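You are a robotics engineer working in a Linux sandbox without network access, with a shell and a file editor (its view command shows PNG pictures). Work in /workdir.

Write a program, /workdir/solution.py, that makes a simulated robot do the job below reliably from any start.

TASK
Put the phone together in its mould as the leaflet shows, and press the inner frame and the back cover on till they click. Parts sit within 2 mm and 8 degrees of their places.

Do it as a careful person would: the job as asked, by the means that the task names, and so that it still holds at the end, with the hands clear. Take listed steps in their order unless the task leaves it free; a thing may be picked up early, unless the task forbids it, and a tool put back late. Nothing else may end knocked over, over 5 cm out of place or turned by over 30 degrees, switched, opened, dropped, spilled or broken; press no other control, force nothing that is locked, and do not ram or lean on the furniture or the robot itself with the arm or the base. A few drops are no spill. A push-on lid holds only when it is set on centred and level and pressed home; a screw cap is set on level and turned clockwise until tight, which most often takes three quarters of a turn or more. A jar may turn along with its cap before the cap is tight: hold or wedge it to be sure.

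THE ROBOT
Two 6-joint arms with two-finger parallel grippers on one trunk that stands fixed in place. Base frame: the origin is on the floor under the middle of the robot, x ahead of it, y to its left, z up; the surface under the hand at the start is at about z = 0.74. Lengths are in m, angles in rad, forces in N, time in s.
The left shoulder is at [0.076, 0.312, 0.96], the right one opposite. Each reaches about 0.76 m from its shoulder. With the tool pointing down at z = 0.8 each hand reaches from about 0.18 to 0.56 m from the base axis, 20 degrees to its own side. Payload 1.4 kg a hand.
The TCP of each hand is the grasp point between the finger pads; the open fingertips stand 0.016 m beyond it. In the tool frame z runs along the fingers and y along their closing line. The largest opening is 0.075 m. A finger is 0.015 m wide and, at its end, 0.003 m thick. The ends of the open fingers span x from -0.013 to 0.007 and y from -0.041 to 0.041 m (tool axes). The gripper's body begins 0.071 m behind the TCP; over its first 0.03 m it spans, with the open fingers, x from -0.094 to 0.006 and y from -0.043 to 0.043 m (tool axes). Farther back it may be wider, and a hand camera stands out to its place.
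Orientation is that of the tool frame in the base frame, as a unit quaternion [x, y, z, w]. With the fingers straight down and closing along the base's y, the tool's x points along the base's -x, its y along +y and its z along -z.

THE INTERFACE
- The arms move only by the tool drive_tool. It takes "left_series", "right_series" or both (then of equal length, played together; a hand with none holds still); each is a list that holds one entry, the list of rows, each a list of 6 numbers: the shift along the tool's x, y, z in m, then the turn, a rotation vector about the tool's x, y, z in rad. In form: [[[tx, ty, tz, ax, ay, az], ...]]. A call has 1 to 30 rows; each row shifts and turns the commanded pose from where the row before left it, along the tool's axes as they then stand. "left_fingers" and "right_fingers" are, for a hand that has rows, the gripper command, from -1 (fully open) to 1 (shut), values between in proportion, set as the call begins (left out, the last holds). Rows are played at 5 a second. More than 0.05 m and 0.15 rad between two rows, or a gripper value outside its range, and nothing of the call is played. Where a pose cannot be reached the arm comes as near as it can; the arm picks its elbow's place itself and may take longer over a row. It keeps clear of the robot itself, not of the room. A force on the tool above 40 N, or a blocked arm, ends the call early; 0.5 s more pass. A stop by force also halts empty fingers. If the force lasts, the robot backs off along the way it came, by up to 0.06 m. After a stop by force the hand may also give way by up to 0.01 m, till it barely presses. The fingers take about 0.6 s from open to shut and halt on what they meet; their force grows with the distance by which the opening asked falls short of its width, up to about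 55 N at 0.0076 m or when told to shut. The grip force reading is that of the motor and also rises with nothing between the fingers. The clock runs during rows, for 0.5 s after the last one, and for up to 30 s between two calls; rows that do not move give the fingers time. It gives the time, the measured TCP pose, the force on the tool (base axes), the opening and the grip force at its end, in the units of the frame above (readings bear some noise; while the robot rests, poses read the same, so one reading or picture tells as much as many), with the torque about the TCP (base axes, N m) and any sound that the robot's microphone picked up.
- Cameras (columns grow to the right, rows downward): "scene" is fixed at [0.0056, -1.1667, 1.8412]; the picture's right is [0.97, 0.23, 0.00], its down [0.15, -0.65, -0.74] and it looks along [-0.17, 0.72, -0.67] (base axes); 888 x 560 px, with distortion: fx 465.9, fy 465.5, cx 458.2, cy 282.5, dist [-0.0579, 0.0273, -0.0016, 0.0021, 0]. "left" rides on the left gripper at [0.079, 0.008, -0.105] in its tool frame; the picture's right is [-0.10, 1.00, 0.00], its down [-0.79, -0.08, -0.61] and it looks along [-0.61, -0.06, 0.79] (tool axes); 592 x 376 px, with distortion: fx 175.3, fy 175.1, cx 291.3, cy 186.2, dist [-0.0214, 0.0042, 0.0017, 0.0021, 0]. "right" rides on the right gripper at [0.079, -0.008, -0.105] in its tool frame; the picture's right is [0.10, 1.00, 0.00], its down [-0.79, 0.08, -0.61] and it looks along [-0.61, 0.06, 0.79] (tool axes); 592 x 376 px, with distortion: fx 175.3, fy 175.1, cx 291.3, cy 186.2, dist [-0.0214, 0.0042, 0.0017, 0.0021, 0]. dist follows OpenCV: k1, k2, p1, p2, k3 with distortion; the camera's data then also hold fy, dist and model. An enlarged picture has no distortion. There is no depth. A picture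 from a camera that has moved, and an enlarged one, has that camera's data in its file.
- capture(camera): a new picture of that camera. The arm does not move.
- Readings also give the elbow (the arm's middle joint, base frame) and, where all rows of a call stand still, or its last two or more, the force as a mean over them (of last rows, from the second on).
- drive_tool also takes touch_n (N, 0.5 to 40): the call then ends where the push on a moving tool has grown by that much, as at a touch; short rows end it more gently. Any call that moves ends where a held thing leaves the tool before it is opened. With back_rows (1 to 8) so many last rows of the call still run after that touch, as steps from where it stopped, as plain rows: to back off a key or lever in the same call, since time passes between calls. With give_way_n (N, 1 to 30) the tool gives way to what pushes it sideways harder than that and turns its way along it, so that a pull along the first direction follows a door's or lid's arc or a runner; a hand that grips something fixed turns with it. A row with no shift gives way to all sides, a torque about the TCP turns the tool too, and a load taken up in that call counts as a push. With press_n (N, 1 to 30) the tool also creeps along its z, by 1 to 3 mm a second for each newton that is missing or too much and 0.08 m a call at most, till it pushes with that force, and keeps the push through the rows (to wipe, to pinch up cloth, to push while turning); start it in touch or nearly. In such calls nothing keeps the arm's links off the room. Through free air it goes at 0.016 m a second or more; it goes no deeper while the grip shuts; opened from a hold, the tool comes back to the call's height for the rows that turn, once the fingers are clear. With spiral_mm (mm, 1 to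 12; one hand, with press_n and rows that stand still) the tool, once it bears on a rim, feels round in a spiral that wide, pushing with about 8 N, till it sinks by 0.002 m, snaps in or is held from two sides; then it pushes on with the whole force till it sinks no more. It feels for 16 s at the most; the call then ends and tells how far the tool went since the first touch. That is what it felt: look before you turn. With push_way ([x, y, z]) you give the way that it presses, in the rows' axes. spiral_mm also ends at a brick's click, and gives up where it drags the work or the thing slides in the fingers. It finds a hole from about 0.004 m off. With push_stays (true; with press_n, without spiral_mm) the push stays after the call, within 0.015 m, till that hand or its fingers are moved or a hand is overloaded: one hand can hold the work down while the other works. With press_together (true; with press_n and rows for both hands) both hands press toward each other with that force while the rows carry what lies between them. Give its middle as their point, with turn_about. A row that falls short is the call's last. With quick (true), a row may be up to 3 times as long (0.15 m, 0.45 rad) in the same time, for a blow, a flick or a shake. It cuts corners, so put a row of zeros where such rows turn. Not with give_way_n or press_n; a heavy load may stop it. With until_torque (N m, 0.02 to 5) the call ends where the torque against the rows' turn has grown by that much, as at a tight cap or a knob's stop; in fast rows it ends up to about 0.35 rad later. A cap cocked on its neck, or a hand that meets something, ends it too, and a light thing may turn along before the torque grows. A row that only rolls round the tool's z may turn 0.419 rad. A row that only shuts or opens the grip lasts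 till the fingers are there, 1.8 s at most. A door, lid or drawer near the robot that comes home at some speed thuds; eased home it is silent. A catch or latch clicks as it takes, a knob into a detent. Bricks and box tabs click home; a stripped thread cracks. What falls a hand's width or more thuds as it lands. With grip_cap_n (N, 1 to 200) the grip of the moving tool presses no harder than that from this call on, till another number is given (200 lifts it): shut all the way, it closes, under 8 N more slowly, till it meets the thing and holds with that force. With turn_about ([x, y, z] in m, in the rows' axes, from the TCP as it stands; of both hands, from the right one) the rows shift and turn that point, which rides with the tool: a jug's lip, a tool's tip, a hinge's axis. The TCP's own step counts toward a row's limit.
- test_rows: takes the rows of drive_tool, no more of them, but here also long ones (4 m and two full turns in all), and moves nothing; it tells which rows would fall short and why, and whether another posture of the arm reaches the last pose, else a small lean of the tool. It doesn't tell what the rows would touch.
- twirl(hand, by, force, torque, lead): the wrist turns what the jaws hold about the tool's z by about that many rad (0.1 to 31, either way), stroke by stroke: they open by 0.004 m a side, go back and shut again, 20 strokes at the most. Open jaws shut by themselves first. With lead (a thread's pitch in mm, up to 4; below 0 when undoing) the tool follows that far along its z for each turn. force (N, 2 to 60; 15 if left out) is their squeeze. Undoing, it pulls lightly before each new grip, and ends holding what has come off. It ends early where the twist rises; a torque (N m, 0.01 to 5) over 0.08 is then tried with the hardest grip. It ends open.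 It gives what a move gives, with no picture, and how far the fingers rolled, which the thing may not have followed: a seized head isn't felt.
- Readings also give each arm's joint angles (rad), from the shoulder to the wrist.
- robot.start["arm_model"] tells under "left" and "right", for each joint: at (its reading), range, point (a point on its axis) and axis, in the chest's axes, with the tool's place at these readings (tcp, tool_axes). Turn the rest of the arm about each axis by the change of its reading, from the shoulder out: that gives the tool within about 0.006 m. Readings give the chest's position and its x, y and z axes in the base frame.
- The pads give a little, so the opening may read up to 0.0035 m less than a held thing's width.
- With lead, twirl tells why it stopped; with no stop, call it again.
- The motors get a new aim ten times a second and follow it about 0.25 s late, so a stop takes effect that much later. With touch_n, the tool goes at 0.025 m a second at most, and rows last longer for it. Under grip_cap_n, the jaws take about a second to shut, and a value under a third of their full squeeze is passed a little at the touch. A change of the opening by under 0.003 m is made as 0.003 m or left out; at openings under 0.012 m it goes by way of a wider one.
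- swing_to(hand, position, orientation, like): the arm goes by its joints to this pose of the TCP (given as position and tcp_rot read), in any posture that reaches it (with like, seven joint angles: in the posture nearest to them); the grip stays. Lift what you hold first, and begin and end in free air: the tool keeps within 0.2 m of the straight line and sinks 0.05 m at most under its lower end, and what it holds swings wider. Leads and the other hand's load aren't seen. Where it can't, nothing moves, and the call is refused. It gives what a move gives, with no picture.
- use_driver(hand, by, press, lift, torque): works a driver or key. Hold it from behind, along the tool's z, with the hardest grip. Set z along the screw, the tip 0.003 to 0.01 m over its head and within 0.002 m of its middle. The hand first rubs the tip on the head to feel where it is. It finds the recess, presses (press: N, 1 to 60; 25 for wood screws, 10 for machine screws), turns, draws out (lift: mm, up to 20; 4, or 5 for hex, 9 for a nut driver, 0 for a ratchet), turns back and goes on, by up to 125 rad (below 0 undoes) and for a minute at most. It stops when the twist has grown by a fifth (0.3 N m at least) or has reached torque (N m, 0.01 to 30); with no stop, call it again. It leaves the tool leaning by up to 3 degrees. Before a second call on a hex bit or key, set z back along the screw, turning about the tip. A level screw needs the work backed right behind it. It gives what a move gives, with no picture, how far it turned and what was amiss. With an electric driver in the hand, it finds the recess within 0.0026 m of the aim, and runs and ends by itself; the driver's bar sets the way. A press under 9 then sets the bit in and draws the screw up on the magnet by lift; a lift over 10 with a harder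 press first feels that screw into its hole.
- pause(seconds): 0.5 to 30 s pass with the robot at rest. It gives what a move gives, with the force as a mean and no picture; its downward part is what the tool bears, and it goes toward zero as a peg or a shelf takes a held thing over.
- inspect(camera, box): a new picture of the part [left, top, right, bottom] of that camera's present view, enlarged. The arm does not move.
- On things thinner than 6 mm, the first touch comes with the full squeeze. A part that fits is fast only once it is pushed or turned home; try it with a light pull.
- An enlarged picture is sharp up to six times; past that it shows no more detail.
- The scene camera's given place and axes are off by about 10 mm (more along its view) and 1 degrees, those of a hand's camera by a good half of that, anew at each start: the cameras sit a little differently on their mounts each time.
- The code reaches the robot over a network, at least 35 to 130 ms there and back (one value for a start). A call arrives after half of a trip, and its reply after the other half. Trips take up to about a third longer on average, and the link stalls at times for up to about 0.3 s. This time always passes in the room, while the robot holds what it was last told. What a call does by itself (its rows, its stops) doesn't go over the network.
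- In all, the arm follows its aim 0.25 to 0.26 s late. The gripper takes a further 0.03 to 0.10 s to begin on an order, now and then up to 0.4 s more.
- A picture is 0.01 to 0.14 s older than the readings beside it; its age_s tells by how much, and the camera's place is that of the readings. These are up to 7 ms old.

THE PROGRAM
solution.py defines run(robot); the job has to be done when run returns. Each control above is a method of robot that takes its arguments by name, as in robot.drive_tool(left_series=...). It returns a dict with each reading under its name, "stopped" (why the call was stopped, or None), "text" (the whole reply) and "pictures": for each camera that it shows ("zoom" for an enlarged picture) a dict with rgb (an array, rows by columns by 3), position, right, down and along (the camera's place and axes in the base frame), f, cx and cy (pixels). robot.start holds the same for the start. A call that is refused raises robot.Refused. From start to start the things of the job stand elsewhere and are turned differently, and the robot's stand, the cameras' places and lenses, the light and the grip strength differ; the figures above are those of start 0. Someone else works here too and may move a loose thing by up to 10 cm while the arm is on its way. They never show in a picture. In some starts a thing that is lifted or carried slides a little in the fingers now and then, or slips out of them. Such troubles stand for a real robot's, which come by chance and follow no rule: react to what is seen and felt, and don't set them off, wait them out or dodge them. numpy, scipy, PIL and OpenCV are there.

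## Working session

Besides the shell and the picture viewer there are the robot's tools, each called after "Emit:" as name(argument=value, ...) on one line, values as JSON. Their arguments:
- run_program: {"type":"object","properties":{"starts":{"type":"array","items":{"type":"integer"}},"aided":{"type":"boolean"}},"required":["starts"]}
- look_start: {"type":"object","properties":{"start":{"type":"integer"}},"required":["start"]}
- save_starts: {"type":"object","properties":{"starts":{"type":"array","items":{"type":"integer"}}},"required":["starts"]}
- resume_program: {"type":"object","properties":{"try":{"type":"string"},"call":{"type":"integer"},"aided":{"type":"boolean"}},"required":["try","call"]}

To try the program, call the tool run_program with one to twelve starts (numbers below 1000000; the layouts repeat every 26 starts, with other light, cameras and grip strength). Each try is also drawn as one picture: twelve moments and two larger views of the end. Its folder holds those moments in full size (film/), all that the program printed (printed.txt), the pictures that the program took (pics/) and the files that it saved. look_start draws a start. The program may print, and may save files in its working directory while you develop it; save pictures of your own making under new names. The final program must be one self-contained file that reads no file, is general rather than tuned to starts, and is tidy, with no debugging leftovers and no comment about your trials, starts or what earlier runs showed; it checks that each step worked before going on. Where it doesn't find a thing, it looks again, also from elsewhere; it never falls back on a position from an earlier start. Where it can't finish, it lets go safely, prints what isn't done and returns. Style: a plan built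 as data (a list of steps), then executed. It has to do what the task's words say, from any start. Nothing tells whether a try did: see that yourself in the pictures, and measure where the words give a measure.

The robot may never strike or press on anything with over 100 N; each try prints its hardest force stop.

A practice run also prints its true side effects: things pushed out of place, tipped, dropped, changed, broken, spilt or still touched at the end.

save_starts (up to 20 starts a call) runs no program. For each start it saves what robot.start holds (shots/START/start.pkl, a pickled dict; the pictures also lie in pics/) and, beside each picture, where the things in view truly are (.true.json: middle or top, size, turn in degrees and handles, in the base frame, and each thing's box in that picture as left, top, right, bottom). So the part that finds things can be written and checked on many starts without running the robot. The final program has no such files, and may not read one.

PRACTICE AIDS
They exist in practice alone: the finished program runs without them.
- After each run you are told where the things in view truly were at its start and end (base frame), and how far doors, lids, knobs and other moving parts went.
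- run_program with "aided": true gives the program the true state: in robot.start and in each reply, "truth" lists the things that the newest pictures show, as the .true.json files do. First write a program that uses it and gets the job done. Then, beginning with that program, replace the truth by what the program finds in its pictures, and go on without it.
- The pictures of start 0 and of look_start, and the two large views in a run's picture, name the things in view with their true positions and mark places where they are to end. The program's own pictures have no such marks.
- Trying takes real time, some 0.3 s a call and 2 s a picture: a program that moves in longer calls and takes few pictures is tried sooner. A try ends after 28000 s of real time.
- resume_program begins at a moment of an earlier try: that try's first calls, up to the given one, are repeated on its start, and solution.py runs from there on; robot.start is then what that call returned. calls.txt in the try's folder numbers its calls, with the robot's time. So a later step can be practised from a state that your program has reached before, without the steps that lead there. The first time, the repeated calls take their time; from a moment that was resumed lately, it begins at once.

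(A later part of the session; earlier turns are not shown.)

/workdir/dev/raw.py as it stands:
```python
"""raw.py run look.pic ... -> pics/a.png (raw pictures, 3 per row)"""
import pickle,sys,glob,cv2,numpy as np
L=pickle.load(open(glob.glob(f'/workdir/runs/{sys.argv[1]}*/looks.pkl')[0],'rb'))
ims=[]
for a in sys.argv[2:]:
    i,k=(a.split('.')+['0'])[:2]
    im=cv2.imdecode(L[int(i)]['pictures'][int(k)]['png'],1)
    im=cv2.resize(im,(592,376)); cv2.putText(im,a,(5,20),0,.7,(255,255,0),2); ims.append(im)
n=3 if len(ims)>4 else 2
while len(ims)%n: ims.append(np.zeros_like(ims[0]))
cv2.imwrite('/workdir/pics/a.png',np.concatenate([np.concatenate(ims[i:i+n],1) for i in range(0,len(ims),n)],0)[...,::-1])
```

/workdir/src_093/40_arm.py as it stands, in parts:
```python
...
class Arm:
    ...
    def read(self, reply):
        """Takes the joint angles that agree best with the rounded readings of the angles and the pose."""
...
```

```bash
cd /workdir; r=runs/093_start408; awk '/STATE large camera/{f=1} f' $r/log.txt | grep -v "^  AIM" | cut -c1-250 | head -120
```

```text
STATE large camera 126
PICK large camera left spot [0.00 0.00 -0.46 0.00 0.00 0.00] roll/pitch [  0. -27.] elbows (1.16 1.24) cost 12.62 cpu 1.74 c 126
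  L24l t197 c130 tip [139.6 -15.7  16.7] d [-2.9  0.5 -0.5] all 0.87/228 mat 0.98/114 mou 0.93/113 rul 0.77/27 lar 0.95/80 [140.06 -14.85 -3.20 0.00 0.00 6.16] 
  L25l t202 c135 tip [143.3 -14.9   3.2] d [ 0.   0.2 -0.1] all 0.97/198 mat 1.00/84 mou 0.95/116 rul 0.82/27 lar 0.94/79 [140.07 -14.87 -3.20 0.00 0.00 6.19] 
  L26l t206 c138 tip [144.1 -14.5   0.1] d [ 0.7 -0.1  0.5] all 0.96/196 mat 1.00/80 mou 0.95/116 rul 0.75/24 lar 0.94/79 [140.05 -14.85 -3.20 0.00 0.00 6.18] 
  L27l t230 c150 tip [143.5 -14.4  -1.6] d [-0.7  0.1 -0.6] all 0.91/183 mat 1.00/80 mou 0.86/106 rul 0.81/26 lar 0.94/79 [140.04 -14.85 -3.20 0.00 0.00 6.17] 
  L28l t234 c153 tip [144.2 -14.2   0.9] d [-0.4  0.3  0. ] all 0.98/198 mat 1.00/81 mou 0.96/117 rul 0.75/24 lar 0.93/78 [140.06 -14.86 -3.20 0.00 0.00 6.12] 
  L29l t237 c156 tip [144.9 -14.7  -0.2] d [ 1.  -0.3  0.4] all 0.97/195 mat 1.00/81 mou 0.96/116 rul 0.88/28 lar 0.93/78 [140.04 -14.86 -3.20 0.00 0.00 6.10] 
  HOPS 12 first [-0.3 -0.7 -0.2] rms [0.6 0.5 1.2] bias [-0.  -0.1  0.1 -0.2 -0.1 -0.1]
  CLOSED at [1.39 -0.30 0.44 0.09 -0.06 -0.12] opening 14.50 of 15 kick [-0.   0.3  0.1]
  L30l t240 c160 tip [145.1 -14.6  -0.1] d [ 0.  -0.3 -0.2] all 0.98/197 mat 1.00/81 mou 0.96/116 rul 0.81/26 lar 0.90/60 [140.06 -15.13 -3.11 0.29 0.07 6.42] 
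     held 0.90/60 14.50 [-0.12 -0.01 0.18 -0.00 -0.06 -0.01] to seat [76.50 -16.07 -5.11 0.29 0.07 6.43]
  IN HAND [1.39 -0.05 0.28 -0.21 -0.08 -0.43]
  L31l t246 c164 tip [70.1 -0.3 24.5] d [ 1.2 -0.2 -0. ] mou 0.91/537 
     held 0.85/57 14.50 [-0.01 -0.01 0.09 0.00 0.41 -0.01] to seat [1.51 -1.17 19.47 0.24 0.30 0.03]
  L32l t251 c169 tip [68.   0.5 13. ] d [-0.   0.3  0.4] mou 0.92/529 
     held 0.88/59 14.50 [-0.01 -0.01 0.07 0.00 0.27 -0.01] to seat [-0.59 -0.36 8.06 0.09 0.33 -0.08]
  L33l t257 c173 tip [67.7  1.3  7.7] d [-1.1  0.6 -0.2] mou 0.92/504 
     held 0.84/56 14.50 [-0.23 -0.00 0.15 -0.00 -0.52 -0.01] to seat [-0.86 0.38 2.70 0.23 0.20 0.13]
  L34l t280 c183 tip [69.6  0.5  9.6] d [ 0.2 -0.3  0.3] mou 0.93/521 
     held 0.82/55 14.50 [-0.17 -0.00 0.07 0.00 -0.44 -0.01] to seat [1.07 -0.39 4.64 0.17 0.04 -0.11]
  L35l t300 c192 tip [68.4  0.9  8.7] d [-0.  -0.2 -0.1] mou 0.93/521 
     held 0.81/54 14.50 [-0.25 -0.00 0.14 -0.00 -0.65 -0.01] to seat [-0.16 0.05 3.72 0.32 0.26 0.07]
  HOPS 18 first [-0.6 -0.6  0.3] rms [0.6 0.9 0.8] bias [-0.  -0.2  0.3 -0.5 -0.1  0.3]
  RELEASE large camera [-0.16 0.04 3.72 0.11 0.18 0.07] spare 2.50 c 192
     kick [-0.4 -2.4 -0. ]
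TROUBLE the large camera is not where it was c 197
  L36l t305 c197 tip [66.5 -4.6 13.6] d [ 0.8 -0.4 -0.3] mou 0.85/485 !lar 0.49/41 [60.47 6.37 -0.26 -1.90 -11.01 -1.24] !lar 0.48/40 [58.55 6.43 1.04 -0.63 -9.88 -0.64] 
STATE large camera 198
  L37l t313 c205 tip [ 39.6 -47.9 149. ] d [ 1.5 -0.9 -0. ] all 0.70/773 mat 1.00/330 mou 0.98/307 +++++++rul 1.00/49 
cand large camera ((0.45 -21.60 93.92 -1.46 -3.08) (0.44 -30.09 103.87 -5.47 -10.52) (0.42 -30.64 108.11 -4.56 4.82))
TROUBLE the large camera is not where it was c 208
  L38l t319 c208 tip [-17.5 102.   38.3] d [0.7 0.6 2.2] all 0.78/351 mat 0.78/130 mou 0.92/96 ++!lar 0.31/31 [-27.51 95.23 -8.65 -10.44 -0.77 -0.77] !lar 0.46/39 [-27.44 95.16 -9.00 -8.06 -0.55 0.75] 
  L39l t323 c214 tip [-15.9 -42.3 145.5] d [-1.2  0.1 -0.9] all 0.91/984 mat 1.00/360 mou 0.97/304 +++++++-rul 1.00/65 
  L40l t326 c220 tip [-138.8  -29.   150.7] d [ 2.4 -0.  -0. ] all 0.84/970 mat 0.98/425 mou 0.93/291 +-++-+rul 1.00/89 
  L41l t331 c226 tip [ 98.5 -57.5 150.7] d [-2.9  1.3 -1.4] all 0.91/836 mat 1.00/286 mou 0.96/236 ++++++rul 1.00/36 
cand large camera ((0.53 5.37 69.05 -4.75 1.94) (0.48 212.28 106.98 -2.93 12.39) (0.45 -21.88 100.53 -3.08 1.23))
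TROUBLE the large camera is not where it was c 229
  L42l t338 c229 tip [ 9.1 76.9 32. ] d [ 1.6 -0.   2. ] all 0.84/373 !mat 0.19/118 mat 1.00/150 !mou 0.26/97 mou 0.93/128 -+ MOULD MOVED 0.6
acquire right [1.51 6.83 -1.94 0.49 0.19 0.22] [516.04 141.01 753.70 -0.00 -0.00 -91.47] c 237
TROUBLE the large camera is not where it was c 240
  L43r t358 c240 tip [219.   96.3  32.2] d [ 1.8 -4.7  0.8] all 0.75/234 !mat 0.61/97 !mat 0.61/98 mou 0.94/134 -!lar 0.32/27 [213.94 106.29 -3.75 1.95 5.74 11.10] !lar 0.30/25 [213.04 108.25 -5.36 -3.36 -3.07 13.34] 
  L44l t368 c248 tip [-187.2 -120.7  147.9] d [0.5 2.7 0.6] all 0.89/767 mat 1.00/426 mou 0.80/183 ++-+rul 1.00/89 
  L45l t372 c254 tip [ -15.8 -119.4  148.7] d [-1.2 -1.1 -1.1] all 0.75/863 mat 1.00/400 mou 0.97/288 +++++++rul 0.94/84 
  L46r t381 c261 tip [ 210.5 -118.7  149.2] d [-1.8  1.   1. ] all 0.88/614 mat 1.00/336 mou 0.93/136 +++-+rul 0.89/79 
cand large camera ((0.47 67.82 25.38 -8.98 0.95) (0.45 73.73 18.41 -0.41 -4.20) (0.44 -70.90 21.22 -4.06 0.64))
  L47l t394 c265 tip [71.2 32.7 33.1] d [-0.7  1.   0.6] mou 0.81/490 !lar 0.59/24 [70.07 24.01 -4.75 4.24 1.01 0.91] lar 0.68/28 [72.10 25.01 -9.23 -6.78 0.89 0.51] 
TROUBLE the large camera is not where it was c 268
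  L48l t397 c268 tip [ 3.3 48.2 30.9] d [0.9 0.  0.9] mou 0.79/582 !lar 0.06/2 [72.30 25.40 -9.79 -6.50 1.21 0.74] !lar 0.48/18 [66.57 4.45 -3.57 -8.70 0.45 0.64] 
  L49r t408 c276 tip [232.2  -1.5 145.7] d [ 0.  -1.3  0.3] all 0.91/810 mat 0.99/380 mou 0.87/255 ++++rul 0.78/62 
  L50l t418 c283 tip [-23.   15.6 151.3] d [-0.4  0.1  0.1] all 0.85/893 mat 1.00/304 mou 0.96/265 ++++++-rul 1.00/24 
  L51l t422 c289 tip [-184.9   21.3  151.7] d [1.1 0.4 0.8] !all 0.51/408 all 0.64/351 mat 0.69/172 !mou 0.61/180 !mou 0.51/151 --- 
cand large camera ((0.53 27.34 72.98 -9.89 2.34) (0.48 1.64 63.84 2.92 3.29) (0.46 -16.08 93.29 -0.23 3.55))
TROUBLE the large camera is not where it was c 292
  L52l t430 c292 tip [24.4 80.2 27.8] d [-3.1  0.2 -0.7] all 0.84/270 mat 1.00/114 mou 0.95/121 + 
TROUBLE the large camera is not where it was c 295
  L53l t433 c295 tip [ 6.  68.7 25.4] d [ 2.3 -0.9 -0.6] all 0.91/301 mat 1.00/97 mou 0.95/149 +!lar 0.66/56 [1.65 65.31 5.77 -1.59 1.40 4.15] !lar 0.54/45 [5.43 65.36 6.64 -5.57 6.96 3.78] 
TROUBLE the large camera was not found lying face up c 295
STATE large camera 295
  L54l t436 c301 tip [-19.8  -4.2 149.8] d [-0.2  0.5  1. ] all 0.91/987 mat 1.00/318 mou 0.97/304 +++++++rul 1.00/37 
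cand large camera ((0.50 3.24 68.05 -3.59 1.65) (0.47 -1.74 53.02 18.23 3.20) (0.44 26.29 71.28 -6.93 0.70))
TROUBLE the large camera is not where it was c 304
  L55l t442 c304 tip [ 4.3 76.4 30.7] d [-0.9 -0.7 -0.9] all 0.90/384 mat 0.98/109 mou 0.89/125 ++!lar 0.56/9 [3.98 67.60 -3.32 -0.28 0.10 1.65] !lar 0.62/10 [1.51 68.24 -4.24 -0.31 -0.02 1.65] 
  L56l t444 c307 tip [ 0.6 59.  28.5] d [0.5 0.3 0.2] all 0.91/326 mat 1.00/95 mou 0.93/171 +!lar 0.67/56 [-0.96 53.28 17.85 -7.16 -0.20 2.94] lar 0.65/55 [-0.82 53.83 17.31 -6.89 0.03 3.09] 
TROUBLE the large camera is not where it was c 310
  L57l t447 c310 tip [66.3 43.2 30. ] d [-2.1  0.1 -1.3] all 0.91/337 mat 0.89/119 mou 0.95/168 +!lar 0.49/41 [0.42 56.38 14.71 -5.83 -1.44 1.87] !lar 0.54/45 [-6.26 59.42 19.25 -8.27 1.62 5.29] 
  L58l t450 c316 tip [-12.2 -41.2 151.5] d [ 2.8 -0.5  0.3] all 0.91/983 mat 1.00/357 mou 0.98/307 +++++++-rul 1.00/63 
  L59l t454 c322 tip [-141.5  -28.3  152.4] d [0.5 0.3 0.4] all 0.90/1047 mat 1.00/436 mou 0.92/290 ++++-+rul 1.00/89 
  L60l t458 c328 tip [ 97.4 -56.7 146. ] d [-3.6  0.7 -1.8] all 0.71/655 mat 0.88/253 !mou 0.59/147 !mou 0.71/177 +++-++!rul 0.43/16 
cand large camera ((0.53 212.40 106.71 -2.81 -1.52) (0.49 3.01 66.99 -2.02 3.12) (0.47 -18.40 92.89 -0.20 2.24))
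TROUBLE the large camera is not where it was c 332
  L61r t474 c332 tip [215.   99.   25.1] d [ 2.1  0.  -1.1] all 0.81/241 mat 0.73/108 mou 0.96/135 -!lar 0.43/36 [214.04 107.49 -4.14 -2.58 -0.01 -1.36] !lar 0.44/37 [214.02 107.57 -4.19 -2.61 -0.04 -1.26] 
  L62l t484 c340 tip [-182.3 -119.3  150.4] d [2.3 2.5 1.4] all 0.93/822 mat 1.00/429 mou 0.93/234 ++++rul 1.00/89 
  L63l t487 c346 tip [ -18.1 -120.9  148.2] d [-2.4 -0.7 -0.9] all 0.85/958 mat 1.00/396 mou 0.98/289 +++++++rul 0.91/81 
  L64r t496 c353 tip [ 208.2 -120.5  147.4] d [-1.8  0.7  0.5] all 0.87/611 mat 1.00/330 mou 0.93/140 ++-+-rul 0.87/77 
cand large camera ((0.46 67.71 25.19 -8.67 0.63) (0.44 -82.82 15.05 5.61 1.00) (0.43 84.54 -33.66 -12.31 -0.76))
  L65l t509 c357 tip [72.6 31.7 30. ] d [-0.4  1.3  0.8] mou 0.81/492 !lar 0.72/28 [71.09 23.61 -7.08 0.03 0.39 0.07] lar 0.77/30 [71.84 24.98 -8.58 -5.90 0.58 -0.02] 
TROUBLE the large camera is not where it was c 360
  L66l t512 c360 tip [ 6.3 48.2 30.8] d [ 2.2 -0.2  0.9] mou 0.79/577 !lar 0.30/13 [74.93 30.70 -16.45 -1.62 0.97 0.17] !lar 0.50/18 [66.34 6.54 -3.79 -7.69 -0.51 0.04] 
  L67r t523 c368 tip [231.   -0.2 144.7] d [-0.4 -1.1 -0.4] all 0.86/758 mat 0.99/380 mou 0.85/248 +++-rul 0.85/66 
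  L68l t533 c375 tip [-22.1  16.7 150.1] d [ 0.  -0.4 -0.2] all 0.86/898 mat 1.00/303 mou 0.96/260 ++++++-rul 1.00/23 
  L69l t537 c381 tip [-186.2   21.6  149.7] d [1.4 0.8 1. ] !all 0.54/438 !all 0.60/325 all 0.56/447 mat 0.67/167 mou 0.66/194 --- 
cand large camera ((0.47 44.87 0.07 3.29 0.28) (0.43 -20.86 103.59 -7.45 2.27) (0.43 0.74 59.61 9.60 0.22))
  L70l t545 c384 tip [45.5 10.8 32.5] d [-4.4  0.4 -1.4] !mou 0.57/485 mou 0.56/481 !lar 0.54/45 [45.74 -1.07 1.01 -9.57 -3.49 -0.76] lar 0.61/51 [45.29 -1.94 2.44 -10.73 -4.64 -2.24] 
  L71l t548 c387 tip [ 92.5 -41.   29.6] d [-0.1 -0.9 -1.3] mou 0.76/681 !lar 0.33/28 [46.10 -0.90 0.59 -9.75 -5.83 -1.94] lar 0.57/47 [46.95 -2.86 3.01 -11.00 -3.23 -0.46] 
     paint 0.67
PICK large camera left spot [-0.00 -6.00 0.08 0.00 0.00 90.00] roll/pitch [ -0. -24.] elbows (1.23 1.43) cost 17.34 cpu 0.54 c 387
TROUBLE the large camera is not where it was c 391
  L72l t553 c391 tip [47.7 -5.5 19.4] d [2.  0.4 0.9] mou 0.80/679 !lar 0.42/35 [46.92 -2.78 2.91 -10.96 -2.89 -0.48] !lar 0.53/42 [46.45 -2.71 2.78 -10.96 -3.08 -1.67] 
STATE large camera 391
  L73l t558 c398 tip [ 24.4 -48.5 152.1] d [ 0.3 -1.   0.1] all 0.92/1027 mat 1.00/340 mou 0.97/304 +++++++rul 1.00/55 
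cand large camera ((0.56 71.83 -19.75 -14.51 -0.60) (0.53 46.98 3.12 -5.31 -0.56) (0.50 3.02 66.75 -1.67 2.36))
  L74l t563 c401 tip [76.3 -7.1 34.1] d [-1.5  0.8 -0.6] mou 0.84/698 !lar 0.68/57 [70.86 -16.76 -11.44 1.27 1.42 0.43] lar 0.61/52 [71.93 -17.45 -14.09 -10.06 -0.70 -3.41] 
TROUBLE the large camera is not where it was c 404
  L75l t566 c404 tip [ 76.6 -74.8  32. ] d [-0.8  0.  -0.7] mou 0.82/688 !lar 0.50/44 [69.81 -20.08 -8.88 -11.75 2.73 -3.55] !lar 0.48/40 [72.75 -13.72 -12.60 -10.85 1.12 -4.42] 
  L76l t569 c407 tip [56.2 15.1 34. ] d [1.1 0.2 1.2] mou 0.84/663 !lar 0.68/57 [47.59 5.08 -9.31 -4.07 -0.27 -0.70] lar 0.68/57 [47.73 5.30 -9.69 -3.88 -0.53 -0.76] 
  L77l t572 c410 tip [ 87.6 -47.   31.2] d [-1.1  0.1 -0.7] mou 0.77/681 !lar 0.44/27 [45.39 1.74 -3.51 -6.98 3.76 -0.24] lar 0.58/36 [45.68 7.41 -8.49 -5.11 0.25 0.08] 
  L78l t576 c416 tip [-11.6 -43.1 150.6] d [ 2.8 -1.   1.1] all 0.94/1008 mat 1.00/360 mou 0.98/309 +++++++-rul 1.00/64 
  L79l t579 c422 tip [-142.7  -29.1  149.8] d [-1.   0.9  0.1] all 0.90/1042 mat 1.00/433 mou 0.92/290 ++++-+rul 1.00/89 
  L80l t584 c428 tip [ 99.6 -58.5 149.2] d [-0.5 -0.8 -1. ] all 0.90/837 mat 1.00/283 mou 0.96/236 ++++++rul 1.00/36 
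cand large camera ((0.50 -18.53 92.11 0.77 2.25) (0.50 2.96 66.78 -1.68 3.13) (0.49 23.16 63.65 1.98 1.61))
TROUBLE the large camera is not where it was c 431
  L81l t592 c431 tip [-16.3 101.2  36.5] d [0.8 1.4 2.5] all 0.83/375 mat 0.78/131 mou 0.93/99 ++!lar 0.54/45 [-26.52 91.01 -8.83 1.33 -1.06 2.72] !lar 0.50/42 [-26.75 90.43 -8.17 0.96 -0.28 2.79] 
  L82l t594 c434 tip [ 4.4 73.5 31.1] d [-0.4 -0.3  0. ] all 0.91/393 mat 0.96/106 mou 0.93/135 ++!lar 0.62/52 [2.32 69.24 5.25 2.41 2.18 4.66] lar 0.63/53 [2.94 69.63 2.17 0.82 1.05 3.77] 
  L83l t597 c437 tip [63.3 37.9 26.9] d [-2.5  0.8 -1.3] all 0.89/311 mat 0.92/73 mou 0.93/178 +!lar 0.36/30 [3.38 70.51 1.23 1.25 0.38 3.33] lar 0.74/62 [3.69 67.81 2.01 0.66 0.67 3.43] 
     paint 0.71
PICK large camera left spot [-0.00 -6.00 -0.46 0.00 0.00 90.00] roll/pitch [ -0. -27.] elbows (1.26 1.51) cost 16.33 cpu 2.84 c 437
  L84l t604 c441 tip [ 8.7 67.6 23.2] d [3.5 0.2 1.3] all 0.90/166 mat 0.92/22 mou 0.93/149 !lar 0.42/35 [3.44 68.59 1.39 1.08 0.45 3.12] lar 0.71/60 [3.17 66.69 2.18 0.38 0.56 3.18] 
  L85l t610 c446 tip [ 1.9 61.8  7.5] d [-1.9  0.  -0.3] all 0.91/149 mat 0.83/20 mou 0.91/127 !lar 0.40/34 [3.35 66.44 2.39 0.30 0.62 3.02] lar 0.67/56 [7.04 64.85 2.32 0.18 0.49 3.32] 
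  L86l t616 c450 tip [ 6.9 63.   5.7] d [0.4 0.4 0.5] all 0.89/143 mat 0.70/14 mou 0.91/127 !lar 0.54/48 [7.32 65.03 2.26 0.16 0.46 3.39] lar 0.58/49 [8.33 64.89 2.36 0.09 0.56 3.99] 
  L87l t619 c453 tip [ 7.9 62.6  5. ] d [ 0.1 -0.2 -0.3] all 0.88/140 mat 0.75/15 mou 0.91/127 !lar 0.54/47 [8.52 64.82 2.39 0.03 0.62 4.13] lar 0.69/58 [9.10 64.82 2.39 0.01 0.47 3.20] 
  L88l t639 c462 tip [ 8.8 62.3  5.2] d [ 0.1 -0.1 -0.2] all 0.89/143 mat 0.75/15 mou 0.91/128 !lar 0.55/46 [9.39 64.85 2.39 -0.02 0.53 3.53] lar 0.61/51 [10.94 64.95 2.38 -0.04 0.46 3.69] 
  L89l t648 c467 tip [11.3 62.7  4.4] d [ 0.5 -0.2 -0.3] all 0.91/144 mat 0.78/14 mou 0.92/128 !lar 0.64/54 [11.16 64.96 2.33 -0.05 0.45 3.66] lar 0.58/49 [7.15 64.42 2.49 -0.12 0.50 3.98] 
  L90l t656 c472 tip [ 6.9 61.2  5. ] d [0.  0.2 0.3] all 0.87/144 mat 0.73/16 mou 0.90/128 !lar 0.60/50 [7.42 64.39 2.55 -0.15 0.52 3.78] lar 0.65/55 [9.55 64.53 2.53 -0.17 0.48 3.68] 
  L91l t660 c475 tip [10.7 62.1  5. ] d [ 0.2 -0.2 -0. ] all 0.89/143 mat 0.80/16 mou 0.91/127 !lar 0.57/48 [9.33 64.52 2.53 -0.19 0.46 3.73] lar 0.67/56 [9.13 64.44 2.56 -0.21 0.45 3.66] 
  HOPS 18 first [ 0.5 -2.5 -1. ] rms [0.7 0.9 1.2] bias [-0.  -0.1  0.  -0.1  0.   0.1]
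  CLOSED at [-0.13 -1.38 -0.45 0.01 -0.10 0.04] opening 0.00 of 15 kick [0. 0. 0.]
TROUBLE the fingers did not shut on the large camera c 477
STATE large camera 478
  L92l t670 c485 tip [-13.5  -2.1 149.4] d [-0.  -0.7 -0. ] all 0.89/956 mat 1.00/312 mou 0.98/306 +++++++rul 1.00/35 
```

```bash
cd /workdir && python3 dev/raw.py 093_start408 35.1 36.1 36.0 47.1 48.1 53.1 && sed -n 190,198p runs/093_start408/calls.txt | cut -c1-300
```

```text
190 299.7 s drive_tool
191 299.8 s inspect
192 299.9 s inspect
193 301.6 s drive_tool
194 303.9 s drive_tool
195 305.1 s drive_tool
196 305.2 s inspect
197 305.2 s inspect
198 307.9 s drive_tool
```

View /workdir/pics/a.png

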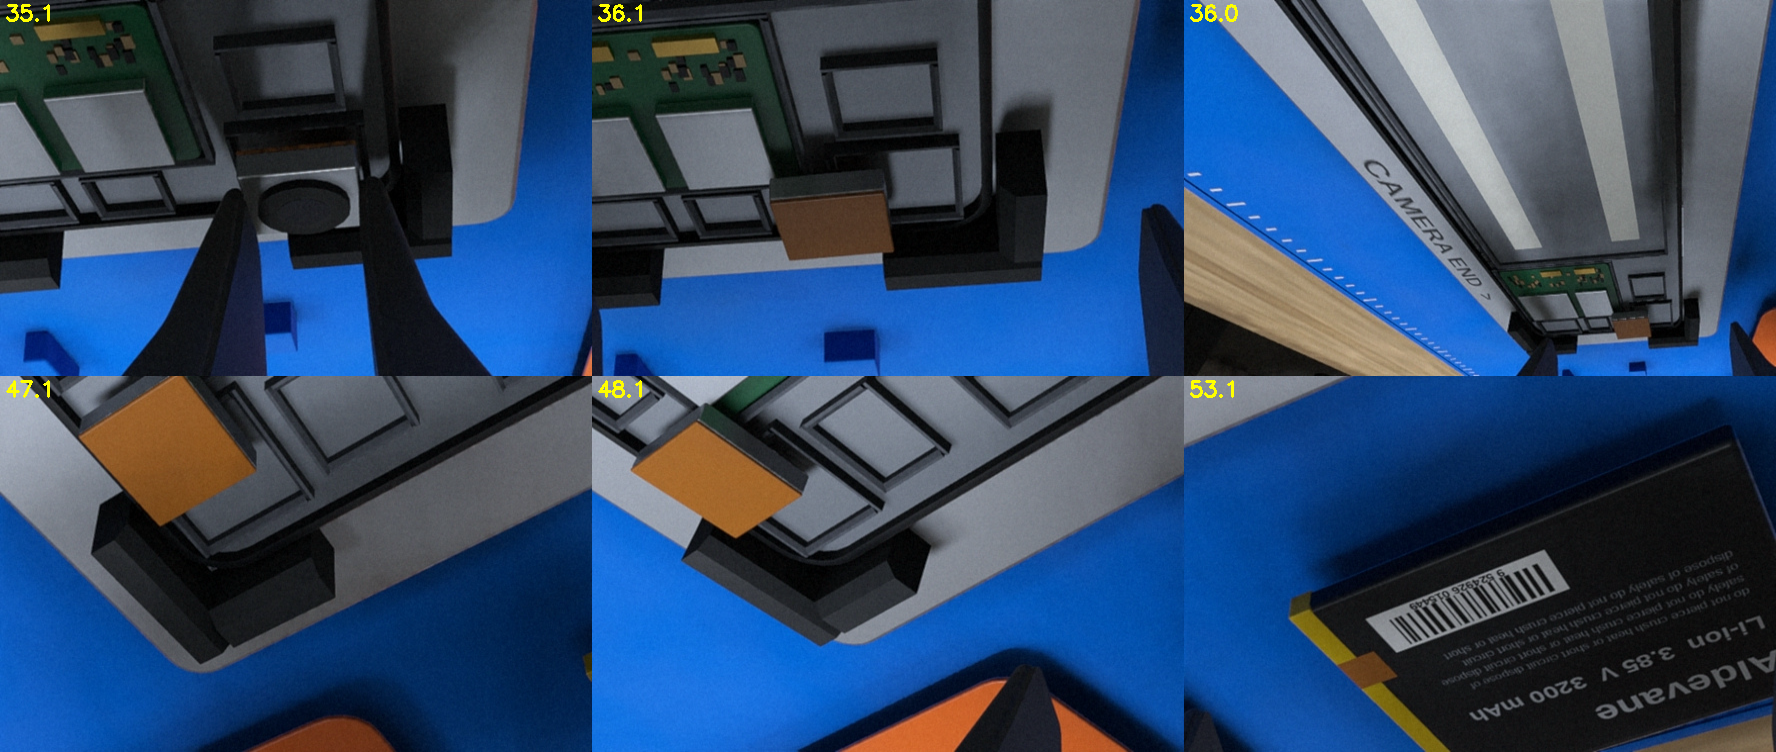

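```bash
cd /workdir && grep -n -A6 "RELEASE large" runs/093_start408/log.txt | cut -c1-200; cat exp/rel.txt | head -30; cat > /tmp/k.py <<'EOF'
import glob,re,numpy as np
K=[];R=[]
for r in sorted(glob.glob('/workdir/runs/0[89]*/log.txt')):
    if any(x in r for x in ('091','092')): continue
    L=open(r).read().split('\n')
    for i,l in enumerate(L):
        if l.startswith('  RELEASE'):
            k=next((x for x in L[i+1:i+4] if 'kick' in x),None)
            if not k: continue
            k=np.array([float(v) for v in re.findall(r'-?\d+\.\d*',k.split('kick')[1])])
            tip0=next(x for x in L[i::-1] if ' tip [' in x and x.startswith('  L'))
            tip1=next((x for x in L[i:] if ' tip [' in x and x.startswith('  L')),None)
            g=lambda x:np.array([float(v) for v in re.findall(r'-?\d+\.\d*',x.split('tip [')[1].split(']')[0])])
            if tip1: K.append(np.r_[k,g(tip1)-g(tip0),g(tip1)[2]]);R.append((r[14:26],l[10:28]))
K=np.array(K);n=np.linalg.norm(K[:,:2],axis=1)
print(len(K),'kick pct',np.percentile(n,[50,75,90,95,99,100]).round(1), 'z',np.percentile(K[:,2],[0,1,10,50,90,99,100]))
m=np.linalg.norm(K[:,3:5],axis=1)
print('after rise',np.percentile(m,[50,75,90,95,99,100]).round(1),'z',np.percentile(K[:,6],[0,1,10,50,90]))
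for i in np.argsort(-n)[:25]: print(R[i],K[i])
EOF
python3 /tmp/k.py
```

```text
99:  RELEASE large camera [-0.16 0.04 3.72 0.11 0.18 0.07] spare 2.50 c 192
100-     kick [-0.4 -2.4 -0. ]
101-TROUBLE the large camera is not where it was c 197
102-  L36l t305 c197 tip [66.5 -4.6 13.6] d [ 0.8 -0.4 -0.3] mou 0.85/485 !lar 0.49/41 [60.47 6.37 -0.26 -1.90 -11.01 -1.24] !lar 0.48/40 [58.55 6.43 1.04 -0.63 -9.88 -0.64] 
103-STATE large camera 198
104-  L37l t313 c205 tip [ 39.6 -47.9 149. ] d [ 1.5 -0.9 -0. ] all 0.70/773 mat 1.00/330 mou 0.98/307 +++++++rul 1.00/49 
105-cand large camera ((0.45 -21.60 93.92 -1.46 -3.08) (0.44 -30.09 103.87 -5.47 -10.52) (0.42 -30.64 108.11 -4.56 4.82))
import numpy as np, cv2
def run(robot):
    last = [robot.start]
    S = "SIDE"
    def f(w, rows=[[0] * 6], **k):
        if w is not None:
            k[S + "_fingers"] = 1 - 2 * w / 75
        r = robot.drive_tool(**{S + "_series": [rows]}, **k)
        print(w, rows[0], k, "%.1f s" % (r["time_s"] - last[0].get("time_s", 0)), "kick", (1000 * np.subtract(r[S + "_position"], last[0][S + "_position"])).round(1), "op %.1f" % (1000 * r[S + "_grip_width"]), r[S + "_gripper_force"])
        last[0] = r
    last[0] = robot.pause(seconds=0.5)
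    tiny = [[0.0001, 0, 0, 0, 0, 0]]
    VARIANT
501 kick pct [0.4 0.8 1.4 1.8 2.8 3.4] z [-1.7 -1.1 -0.3 -0.1  0.3  1.5  3.1]
after rise [  1.    1.8   2.4   2.9   4.8 135.1] z [13.6 14.9 16.8 19.3 21.3]
('090_start366', 'back cover [-0.43 ') [-1.1  3.2  1.1  0.8  2.3  3.6 16.4]
('080_start347', 'small camera [-0.0') [-1.2  2.9  3.1 -1.2  2.8 14.2 18.5]
('087_start383', 'earpiece [-0.33 -0') [-0.7  2.8  0.2 -0.7  0.1  9.  16.7]
('087_start379', 'large camera [-0.3') [-0.8 -2.7  0.4  0.5 -3.1  9.  16.5]
('080_start354', 'charging board [-0') [ 2.8 -0.1  0.1  4.5 -0.5 13.4 19.8]
('090_start374', 'charging board [0.') [ 2.6  0.9  1.1  3.9 -0.6 13.4 19.4]
('090_start366', 'earpiece [0.27 -0.') [ 0.2  2.5  0.2  1.3  4.6 12.7 21. ]
('080_start355', 'charging board [0.') [ 2.5 -0.   0.4  3.8 -0.4 12.5 17.8]
('093_start408', 'large camera [-0.1') [-0.4 -2.4 -0.  -1.9 -5.5  4.9 13.6]
('093_start402', 'earpiece [-0.02 -0') [ 0.6  2.2  0.1  0.5  2.9 13.  21.2]
('087_start367', 'earpiece [-0.36 -0') [ 0.8  2.1  0.2  0.6  3.4 12.4 20.5]
('093_start402', 'large camera [0.37') [ 0.3 -2.2  0.4 -1.1 -3.2 12.4 19.2]
('087_start382', 'earpiece [-0.16 0.') [ 0.   2.2  0.5  0.   1.1  9.5 17.5]
('080_start344', 'earpiece [-0.15 -0') [-0.4  2.1 -0.1  0.2  0.8 11.2 18.9]
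('090_start365', 'earpiece [-0.26 0.') [-1.1  1.8  0.1 -0.8  2.1 13.4 19. ]
('087_start368', 'earpiece [-0.19 0.') [-0.6  2.   0.1 -1.2  1.8 16.4 21.2]
('093_start404', 'earpiece [0.28 0.5') [-0.6  2.  -0.3 -0.5  1.6 10.4 16.7]
('087_start378', 'large camera [0.31') [ 0.6 -1.9 -0.2  0.2 -1.8 12.4 17.6]
('093_start396', 'large camera [-0.2') [ 0.8 -1.8 -0.6  0.5 -2.8  9.  18.9]
('093_start390', 'earpiece [-0.38 0.') [-0.4  1.9  0.4 -0.7  2.1 11.1 17.5]
('093_start390', 'large camera [0.09') [-0.3 -1.9 -0.2 -0.9 -0.6 13.5 20.6]
('087_start378', 'earpiece [-0.05 -0') [-0.9  1.7  0.2 -1.   1.7  7.2 17.9]
('080_start352', 'charging board [-0') [ 1.9  0.1  0.6  1.3 -1.3  7.6 16.6]
('093_start402', 'charging board [0.') [ 1.9 -0.   0.3  3.7  0.5 14.8 20.5]
('087_start368', 'large camera [-0.0') [-0.4 -1.8 -0.1 -0.2 -0.9 14.7 20.7]
```

```bash
cd /workdir && r=runs/093_start402; awk '/STATE earpiece/{f=1} /STATE selfie/{f=0} f' $r/log.txt | grep -v "^  AIM" | cut -c1-210 | tail -42; r=runs/093_start400; grep -B12 -A14 "TROUBLE" $r/log.txt | cut -c1-210
```

```text
  L53l t386 c258 tip [ 68.9 -42.5   9.4] d [ 0.1 -0.2  0.1] mou 0.92/437 
     held 1.00/50 14.40 [-0.06 -0.00 -0.04 0.00 -0.96 -0.00] to seat [-1.39 -1.76 5.36 -1.58 0.94 0.00]
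  L54l t389 c261 tip [ 69.2 -40.3   8. ] d [-1.   1.   0.1] mou 0.93/434 
     held 1.00/50 14.40 [-0.07 -0.00 -0.02 0.00 -0.95 -0.00] to seat [-1.09 0.51 4.00 -1.02 0.69 0.07]
  L55l t398 c266 tip [ 70.2 -41.4   8.2] d [ 0.1 -0.6 -0.1] mou 0.93/438 
     held 1.00/50 14.40 [-0.06 -0.00 -0.03 0.00 -0.97 -0.00] to seat [-0.05 -0.58 4.20 -1.17 0.93 0.03]
  HOPS 5 first [-1.5 -1.5 -2.5] rms [0.3 0.4 0.7] bias [ 0.  -0.1 -0.  -0.2  0.   0. ]
  RELEASE earpiece [-0.02 -0.55 4.20 -0.10 0.18 0.02] spare 2.50 c 266
     kick [0.6 2.2 0.1]
  L56l t404 c271 tip [ 70.7 -38.5  21.2] d [ 0.1 -0.   0. ] mou 0.76/362 ear 1.00/50 [68.06 -40.42 2.52 0.02 -8.95 0.09] 
  L57l t407 c274 tip [129.5 -73.6  20.3] d [-0.4  0.7 -1. ] mou 0.71/170 !ear 0.64/32 [68.15 -40.46 2.45 -0.83 -8.94 -0.59] ear 0.64/32 [68.17 -40.40 2.42 -1.12 -9.04 -0.75] 
  OFFSET earpiece [0.93 0.39 0.42 -1.12 -9.04 -0.71] sd z 0.67 c 274
  COAX earpiece
  L58l t413 c277 tip [ 70.7 -35.   20.8] d [ 2.3 -1.3 -0. ] mou 0.83/634 
  L59l t419 c281 tip [ 67.2 -33.5  12.9] d [0.2 0.2 0.2] mou 0.83/617 
  L60l t431 c286 tip [ 67.2 -33.6   8.4] d [ 0.3 -0.4 -0.2] mou 0.84/610 
  HOPS 5 first [-0.6 -0.3 -0.2] rms [1.  0.6 0.7] bias [ 0.  -0.1  0.1 -0.1 -0.1 -0. ]
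  PUSH clicks 0 calls 4 tip [ 66.  -35.1   6.6]
  L61l t444 c295 tip [ 64.9 -35.6  20.5] d [-0.1  0.6  0.1] mou 0.72/558 ear 0.90/45 [66.86 -40.78 2.12 15.68 -1.69 0.99] 
  L62l t447 c298 tip [16.7 13.  22.6] d [ 0.9 -0.6  0.3] mou 0.84/718 !ear 0.33/22 [66.84 -40.95 2.26 14.76 -1.21 1.43] ear 0.79/42 [66.73 -40.19 2.26 14.03 0.66 5.75] 
  OFFSET earpiece [-0.57 0.58 0.26 14.03 0.66 5.77] sd z 0.85 c 298
  COAX earpiece
  L63l t452 c301 tip [ 66.2 -33.1  19.3] d [-1.3  1.1 -0.9] mou 0.77/588 
  L64l t457 c305 tip [ 65.9 -34.3  11.5] d [0.3 0.2 0.2] mou 0.76/548 
  L65l t461 c307 tip [ 67.1 -34.1   8.7] d [-0.6  0.7 -0.3] mou 0.77/557 
  HOPS 2 first [-1.2 -0.3 -1.3] rms [0.9 0.5 0.2] bias [-0.1 -0.2  0.1 -0.2 -0.1 -0. ]
  PUSH clicks 0 calls 4 tip [ 67.1 -34.5   6.1]
  L66l t474 c316 tip [ 66.1 -36.1  20. ] d [ 0.6 -0.9  0.8] mou 0.75/582 ear 0.92/46 [67.38 -40.98 2.17 16.08 0.94 1.47] 
  L67l t477 c319 tip [16.2 11.8 20. ] d [ 0.6 -0.5  0.3] mou 0.84/715 !ear 0.33/18 [67.41 -40.89 1.99 15.63 0.62 1.63] ear 0.72/41 [67.11 -39.93 2.42 14.27 1.14 6.29] 
  OFFSET earpiece [-0.16 0.84 0.42 14.27 1.14 6.33] sd z 0.85 c 319
TROUBLE the earpiece does not lie in its place c 319
STATE earpiece 319
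TROUBLE there is no way to take the earpiece c 319
STATE earpiece 319
  L68l t481 c325 tip [ 44.2 -57.7 152.2] d [-1.2  1.  -0.3] all 0.87/804 mat 1.00/301 mou 0.97/306 -+++rul 1.00/56 
cand earpiece ((0.69 66.86 -42.01 3.95 -0.08) (0.56 10.97 67.15 4.32 3.73) (0.53 67.10 -23.04 0.90 -90.11))
  L69l t486 c328 tip [ 77.8 -32.1  30.3] d [ 0.1  0.5 -0.4] mou 0.83/569 ear 1.00/50 [67.14 -41.22 2.43 -0.63 1.15 -0.21] 
  L70l t489 c331 tip [17.8  0.3 29. ] d [ 0.5 -0.2  0.2] mou 0.79/634 ear 1.00/50 [67.39 -41.07 1.90 -0.16 0.29 -0.09] 
     paint 0.92
  L71l t492 c334 tip [ 78.3 -28.2  30.7] d [ 0.   0.1 -0.1] mou 0.86/535 ear 1.00/50 [67.31 -41.08 1.95 0.01 1.07 -0.05] 
  L72l t495 c337 tip [ 16.9 -63.5  31.4] d [-1.2 -0.5  0.2] mou 0.84/674 ear 1.00/50 [67.36 -41.08 2.01 0.32 -0.09 0.12] 
  OFFSET earpiece [0.18 -0.25 0.01 0.32 -0.09 0.12] sd z 0.26 c 337
  L14r t155 c93 tip [91.  22.8 25.8] d [-1.9 -0.   0.8] mou 0.86/863 log 1.00/116 [45.35 -30.98 1.92 0.30 -0.49 -0.05] 
  OFFSET logic board [0.29 -0.09 -0.08 0.30 -0.49 -0.06] sd z 0.17 c 93
STATE charging board 93
PICK charging board left spot [-0.00 -11.20 -0.80 0.00 0.00 90.00] roll/pitch [ 0. -3.] elbows (1.83 1.19) cost 10.72 cpu 0.66 c 93
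  L15l t168 c99 tip [-145.6  -91.8   19.2] d [-2.  -0.5  0.6] all 0.87/422 mat 1.00/189 mou 0.87/148 ++rul 1.00/68 cha 0.79/115 [-140.16 -74.68 -3.20 0.00 0.00 -4.14] 
  AIM left c 100
  L16l t174 c104 tip [-140.7  -86.5    0.2] d [ 1.4 -0.6 -0. ] all 0.88/403 mat 0.99/174 mou 0.83/138 ++rul 1.00/62 cha 0.76/111 [-140.17 -74.69 -3.20 0.00 0.00 -4.11] 
  L17l t186 c110 tip [-141.5  -84.8   -4.2] d [-0.9 -0.1 -0.3] all 0.89/405 mat 1.00/166 mou 0.82/136 ++rul 1.00/59 cha 0.76/111 [-140.15 -74.69 -3.20 0.00 0.00 -4.09] 
  HOPS 5 first [-1.1 -0.6 -0.1] rms [0.8 0.9 1.1] bias [ 0.1 -0.2 -0.1 -0.  -0.1  0. ]
  CLOSED at [0.64 0.64 -0.58 -0.01 -0.01 0.10] opening 23.20 of 24 kick [ 0.1 -0.8 -0.3]
  L18l t190 c113 tip [-141.5  -85.2   -4.3] d [-0.1  0.3  0.2] all 0.91/405 mat 1.00/182 mou 0.85/160 ++rul 1.00/60 cha 0.83/83 [-140.85 -74.13 -1.98 1.55 7.22 -5.63] 
  CLOSED at [-0.39 -0.80 -1.54 -7.36 1.38 1.50] opening 23.00 of 24 kick [0.1 0.1 0. ]
TROUBLE the charging board is not where it was c 116
  L19l t191 c116 tip [-141.5  -85.2   -4.2] d [-0.1 -0.1  0. ] all 0.91/408 mat 1.00/182 mou 0.85/160 ++rul 1.00/60 !cha 0.68/74 [-140.90 -74.30 -1.62 1.30 6.53 -6.33] !cha 0.52/71 [-141.18 -73.30 -2.68 1.14 2.
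STATE charging board 118
  L20l t200 c125 tip [-151.3 -108.1  150.7] d [ 1.3  0.2 -0.3] all 0.92/773 mat 1.00/367 mou 0.87/207 -+++rul 1.00/89 
cand charging board ((0.87 -141.05 -75.10 -2.56 -4.35) (0.39 -142.57 -66.63 -1.40 85.66) (0.35 -142.00 -84.46 -1.36 174.86))
  L21l t207 c128 tip [-136.2  -64.6   30.8] d [-1.3  0.6 -0.2] all 0.96/518 mat 1.00/273 mou 0.95/182 ++rul 1.00/89 cha 1.00/146 [-141.03 -74.71 -2.72 -1.08 -0.49 -4.62] 
  L22l t210 c131 tip [-102.1   -3.8   29.7] d [-1.  -0.7 -0.7] all 0.95/575 mat 0.99/198 mou 0.95/239 ++rul 1.00/41 cha 0.95/137 [-141.01 -74.70 -2.78 -0.84 -0.23 -4.43] 
     paint 0.79
PICK charging board left spot [-0.00 -11.20 -0.80 0.00 0.00 90.00] roll/pitch [ 0. -3.] elbows (1.82 1.18) cost 10.44 cpu 0.64 c 131
  L23l t215 c135 tip [-143.   -85.    21.7] d [0.4 0.4 0.7] all 0.92/458 mat 1.00/196 mou 0.87/156 ++rul 1.00/67 cha 0.91/133 [-141.03 -74.70 -3.20 0.00 0.00 -4.53] 
  AIM left c 136
  L24l t221 c140 tip [-141.9  -87.4   -0.9] d [0.6 0.2 0.1] all 0.90/411 mat 0.99/174 mou 0.83/135 ++rul 1.00/61 cha 0.82/119 [-140.98 -74.60 -3.20 0.00 0.00 -4.51] 
  L25l t244 c150 tip [-141.3  -86.4   -4.4] d [ 0.4 -0.6 -0.2] all 0.89/405 mat 1.00/171 mou 0.82/133 ++rul 1.00/61 cha 0.77/112 [-140.97 -74.59 -3.20 0.00 0.00 -4.49] 
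  L26l t248 c153 tip [-142.2  -84.7   -3.3] d [-0.3  0.3  0. ] all 0.90/411 mat 1.00/169 mou 0.82/136 ++rul 1.00/60 cha 0.76/111 [-140.93 -74.58 -3.20 0.00 0.00 -4.46] 
  HOPS 10 first [-0.7 -2.1 -1.4] rms [0.9 0.9 0.8] bias [ 0.  -0.3 -0.  -0.1 -0.1 -0.1]
```

```bash
cd /workdir && ls -d runs/08[1-9]* | tr '\n' ' '; echo; for r in runs/088* runs/089*; do echo == $r; cat $r/printed.txt | cut -c1-200 | head -20; done; grep -h -A1 "PICK large\|PICK earp\|RELEASE large\|RELEASE earp" runs/093*/log.txt | grep -E "PICK|RELEASE|kick" | cut -c1-125 | paste - - - | awk '{$1=$1};1' | sed 's/elbows.*RELEASE/ REL/' 
```

```text
runs/081_start357 runs/082_start352 runs/083_start352 runs/084_start352 runs/085_start352 runs/086_start352 runs/087_start367 runs/087_start368 runs/087_start370 runs/087_start373 runs/087_start378 runs/087_start379 runs/087_start380 runs/087_start382 runs/087_start383 runs/087_start384 runs/087_start387 runs/087_start388 runs/088_start388 runs/089_start388 
== runs/088_start388
18 [0.0001, 0, 0, 0, 0, 0] {'right_fingers': 0.52} 1.3 s kick [-1.6 -0.3  0.2] op 17.7 0.3
None [0, 0, 0, 0, 0, 0] {} 0.8 s kick [0. 0. 0.] op 17.7 0.1
21 [0.0001, 0, 0, 0, 0, 0] {'right_fingers': 0.43999999999999995} 1.4 s kick [0.1 0.1 0. ] op 20.7 0.2
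None [0, 0, 0, 0, 0, 0] {} 0.8 s kick [0.1 0.  0.1] op 20.7 0.0
19 [0.0001, 0, 0, 0, 0, 0] {'right_fingers': 0.4933333333333333} 0.8 s kick [0. 0. 0.] op 20.7 0.0
None [0, 0, 0, 0, 0, 0] {} 0.8 s kick [0.1 0.  0. ] op 20.7 0.2
21 [0.0001, 0, 0, 0, 0, 0] {'right_fingers': 0.43999999999999995} 0.8 s kick [0. 0. 0.] op 20.7 0.1
None [0, 0, 0, 0, 0, 0] {} 0.8 s kick [0.  0.1 0.1] op 20.7 0.1
== runs/089_start388
19 1.3 s kick [-1.7 -0.4 -0.1] op 18.6 0.1
None 0.8 s kick [-2.7 -1.5  8.4] op 18.4 0.0
6 2.2 s kick [-0.8  0.3  1.5] op 7.1 0.1
9.6 1.4 s kick [ 0.1 -0.2  0.1] op 10.1 0.1
15 1.6 s kick [0.  0.4 0.1] op 14.0 0.0
16.5 0.8 s kick [ 0.1 -0.2  0.1] op 17.0 0.0
6 2.2 s kick [-0.3  0.5  0.2] op 6.2 0.1
9.2 0.8 s kick [ 0.2 -0.2  0.1] op 8.5 0.0
15 1.6 s kick [0.  0.  0.2] op 15.4 0.1
18.4 1.3 s kick [ 0.   0.  -0.1] op 18.4 0.1
6 2.6 s kick [0.1 0.  0.1] op 5.1 0.0
8.4 1.3 s kick [0. 0. 0.] op 8.0 0.0
15 1.6 s kick [ 0.1 -0.1 -0.1] op 14.0 0.1
17.3 0.8 s kick [0. 0. 0.] op 17.0 0.0
6 2.2 s kick [-0.5 -0.1  0.3] op 6.2 0.1
9.8 1.4 s kick [0.  0.1 0. ] op 10.1 0.1
15 1.6 s kick [0.  0.4 0.1] op 14.3 0.0
17.9 0.8 s kick [ 0.   0.  -0.1] op 18.2 0.0
6 2.2 s kick [0.  0.  0.1] op 6.2 0.0
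10.2 1.3 s kick [0.2 0.  0. ] op 10.3 0.1
PICK large camera right spot [0.00 0.00 -0.08 0.00 0.00 180.00] roll/pitch [ 0. -15.]  REL large camera [0.09 0.01 3.63 0.06 -0.18 0.07] spare 2.50 c 189 kick [-0.3 -1.9 -0.2]
PICK earpiece right spot [0.00 0.00 0.25 0.00 0.00 180.00] roll/pitch [ 0. -6.]  REL earpiece [-0.38 0.57 3.82 0.25 0.13 0.09] spare 2.50 c 296 kick [-0.4 1.9 0.4]
PICK large camera left spot [0.00 0.00 -0.08 0.00 0.00 0.00] roll/pitch [ 0. -15.]  REL large camera [-0.22 0.10 2.94 0.03 0.03 -0.20] spare 2.50 c 203 kick [ 0.4 -0.3 -0.3]
PICK earpiece left spot [-2.55 0.00 0.14 0.00 0.00 0.00] roll/pitch [ 0. -9.]  REL earpiece [0.17 0.35 3.67 0.15 -0.28 0.08] spare 2.50 c 313 kick [ 0.9 0.6 -0.3]
PICK large camera right spot [0.00 0.00 0.43 0.00 0.00 0.00] roll/pitch [ 0. -0.]  REL large camera [-0.37 0.18 2.49 -0.02 0.03 0.03] spare 2.50 c 184 kick [-0.2 0.2 0.1]
PICK earpiece right spot [0.00 0.00 0.45 0.00 0.00 180.00] roll/pitch [ 0. -0.]  REL earpiece [-0.17 -0.00 4.60 0.16 -0.14 0.08] spare 2.50 c 266 kick [ 0.6 -0.5 -0.4]
PICK large camera right spot [0.00 0.00 -0.64 0.00 0.00 180.00] roll/pitch [ 0. -33.]  REL large camera [-0.29 -0.31 5.48 0.16 0.00 0.11] spare 2.50 c 171 kick [ 0.8 -1.8 -0.6]
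PICK earpiece right spot [0.00 0.00 -0.15 0.00 0.00 180.00] roll/pitch [ 0. -18.]  REL earpiece [0.34 0.36 3.94 0.03 0.25 0.03] spare 2.50 c 261 kick [-1.2 1.4 1.6]
PICK large camera right spot [0.00 0.00 0.43 0.00 0.00 180.00] roll/pitch [ 0. -0.]  REL large camera [-0.19 0.28 2.73 -0.07 -0.05 0.21] spare 2.50 c 174 kick [-0.6 0.8 0.2]
PICK earpiece right spot [0.00 0.00 0.45 0.00 0.00 180.00] roll/pitch [ 0. -0.]  REL earpiece [0.25 -0.16 7.79 -0.13 0.05 0.13] spare 2.50 c 297 kick [-0.1 0.4 -0.1]
PICK large camera right spot [0.00 0.00 0.22 0.00 0.00 180.00] roll/pitch [ 0. -6.]  REL large camera [-0.04 0.14 4.06 0.02 -0.15 -0.03] spare 2.50 c 235 kick [ 0.8 -1.4 -1.1]
PICK earpiece right spot [0.00 0.00 0.45 0.00 0.00 180.00] roll/pitch [ 0. -0.]  REL earpiece [0.14 -0.43 2.95 -0.14 0.03 -0.08] spare 2.50 c 330 kick [-0.5 0.6 0.7]
PICK large camera left spot [0.00 0.00 -0.08 0.00 0.00 0.00] roll/pitch [ 0. -15.]  REL large camera [0.37 0.32 2.99 -0.01 0.14 -0.00] spare 2.50 c 183 kick [ 0.3 -2.2 0.4]
PICK earpiece left spot [0.00 0.00 -0.25 0.00 0.00 0.00] roll/pitch [ 0. -21.]  REL earpiece [-0.02 -0.55 4.20 -0.10 0.18 0.02] spare 2.50 c 266 kick [0.6 2.2 0.1]
PICK large camera right spot [0.00 0.00 0.43 0.00 0.00 0.00] roll/pitch [ 0. -0.]  REL large camera [-0.36 0.19 2.78 0.13 0.06 0.09] spare 2.50 c 170 kick [-0.2 -1.4 -0.1]
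PICK earpiece right spot [0.00 0.00 0.45 0.00 0.00 180.00] roll/pitch [ 0. -0.]  REL earpiece [0.28 0.52 5.28 0.06 -0.09 -0.06] spare 2.50 c 281 kick [-0.6 2. -0.3]
PICK large camera right spot [0.00 0.00 0.43 0.00 0.00 0.00] roll/pitch [ 0. -0.]  REL large camera [-0.47 0.27 2.49 0.16 0.10 0.06] spare 2.50 c 183 kick [-0.2 0.1 0.1]
PICK earpiece right spot [0.00 0.00 0.45 0.00 0.00 180.00] roll/pitch [ 0. -0.]  REL earpiece [-0.44 0.50 2.32 0.10 0.20 -0.29] spare 2.50 c 315 kick [ 0.2 -0.4 -0.4]
PICK large camera left spot [0.00 0.00 -0.46 0.00 0.00 0.00] roll/pitch [ 0. -27.]  REL large camera [-0.16 0.04 3.72 0.11 0.18 0.07] spare 2.50 c 192 kick [-0.4 -2.4 -0. ]
PICK large camera left spot [-0.00 -6.00 0.08 0.00 0.00 90.00] roll/pitch [ -0. -24.] elbows (1.23 1.43) cost 17.34 cpu 0.54 PICK large camera left spot [-0.00 -6.00 -0.46 0.00 0.00 90.00] roll/pitch [ -0. -27.] elbows (1.26 1.51) cost 16.33 cpu 2.84 PICK large camera right spot [0.00 0.00 -0.37 0.00 0.00 180.00] roll/pitch [ 0. -24.] elbows (1.26 0.92) cost 13.19 cpu 1.90
RELEASE large camera [-0.21 0.00 4.58 0.16 0.01 0.02] spare 2.50 c 172 kick [-0.1 -0.1 -0.1] PICK earpiece right spot [0.00 0.00 0.14 0.00 0.00 180.00] roll/pitch [ 0. -9.] elbows (1.80 0.98) cost 8.57 cpu 0.69 c 242
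RELEASE earpiece [-0.23 0.38 3.81 0.07 0.13 0.02] spare 2.50 c 287 kick [ 0.3 0.3 -0.1] PICK large camera right spot [0.00 0.00 0.43 0.00 0.00 0.00] roll/pitch [ 0. -0.] elbows (1.69 1.46) cost 6.60 cpu 0.65 c 118
RELEASE large camera [-0.51 0.10 2.58 0.07 -0.06 -0.19] spare 2.50 c 153 kick [-0.7 -1.4 0.3] PICK earpiece right spot [0.00 0.00 0.45 0.00 0.00 180.00] roll/pitch [ 0. -0.] elbows (2.09 1.43) cost 5.76 cpu 0.47 c 205
RELEASE earpiece [0.19 0.23 3.47 0.02 -0.15 0.03] spare 2.50 c 239 kick [-0.7 1.3 0.1]
```

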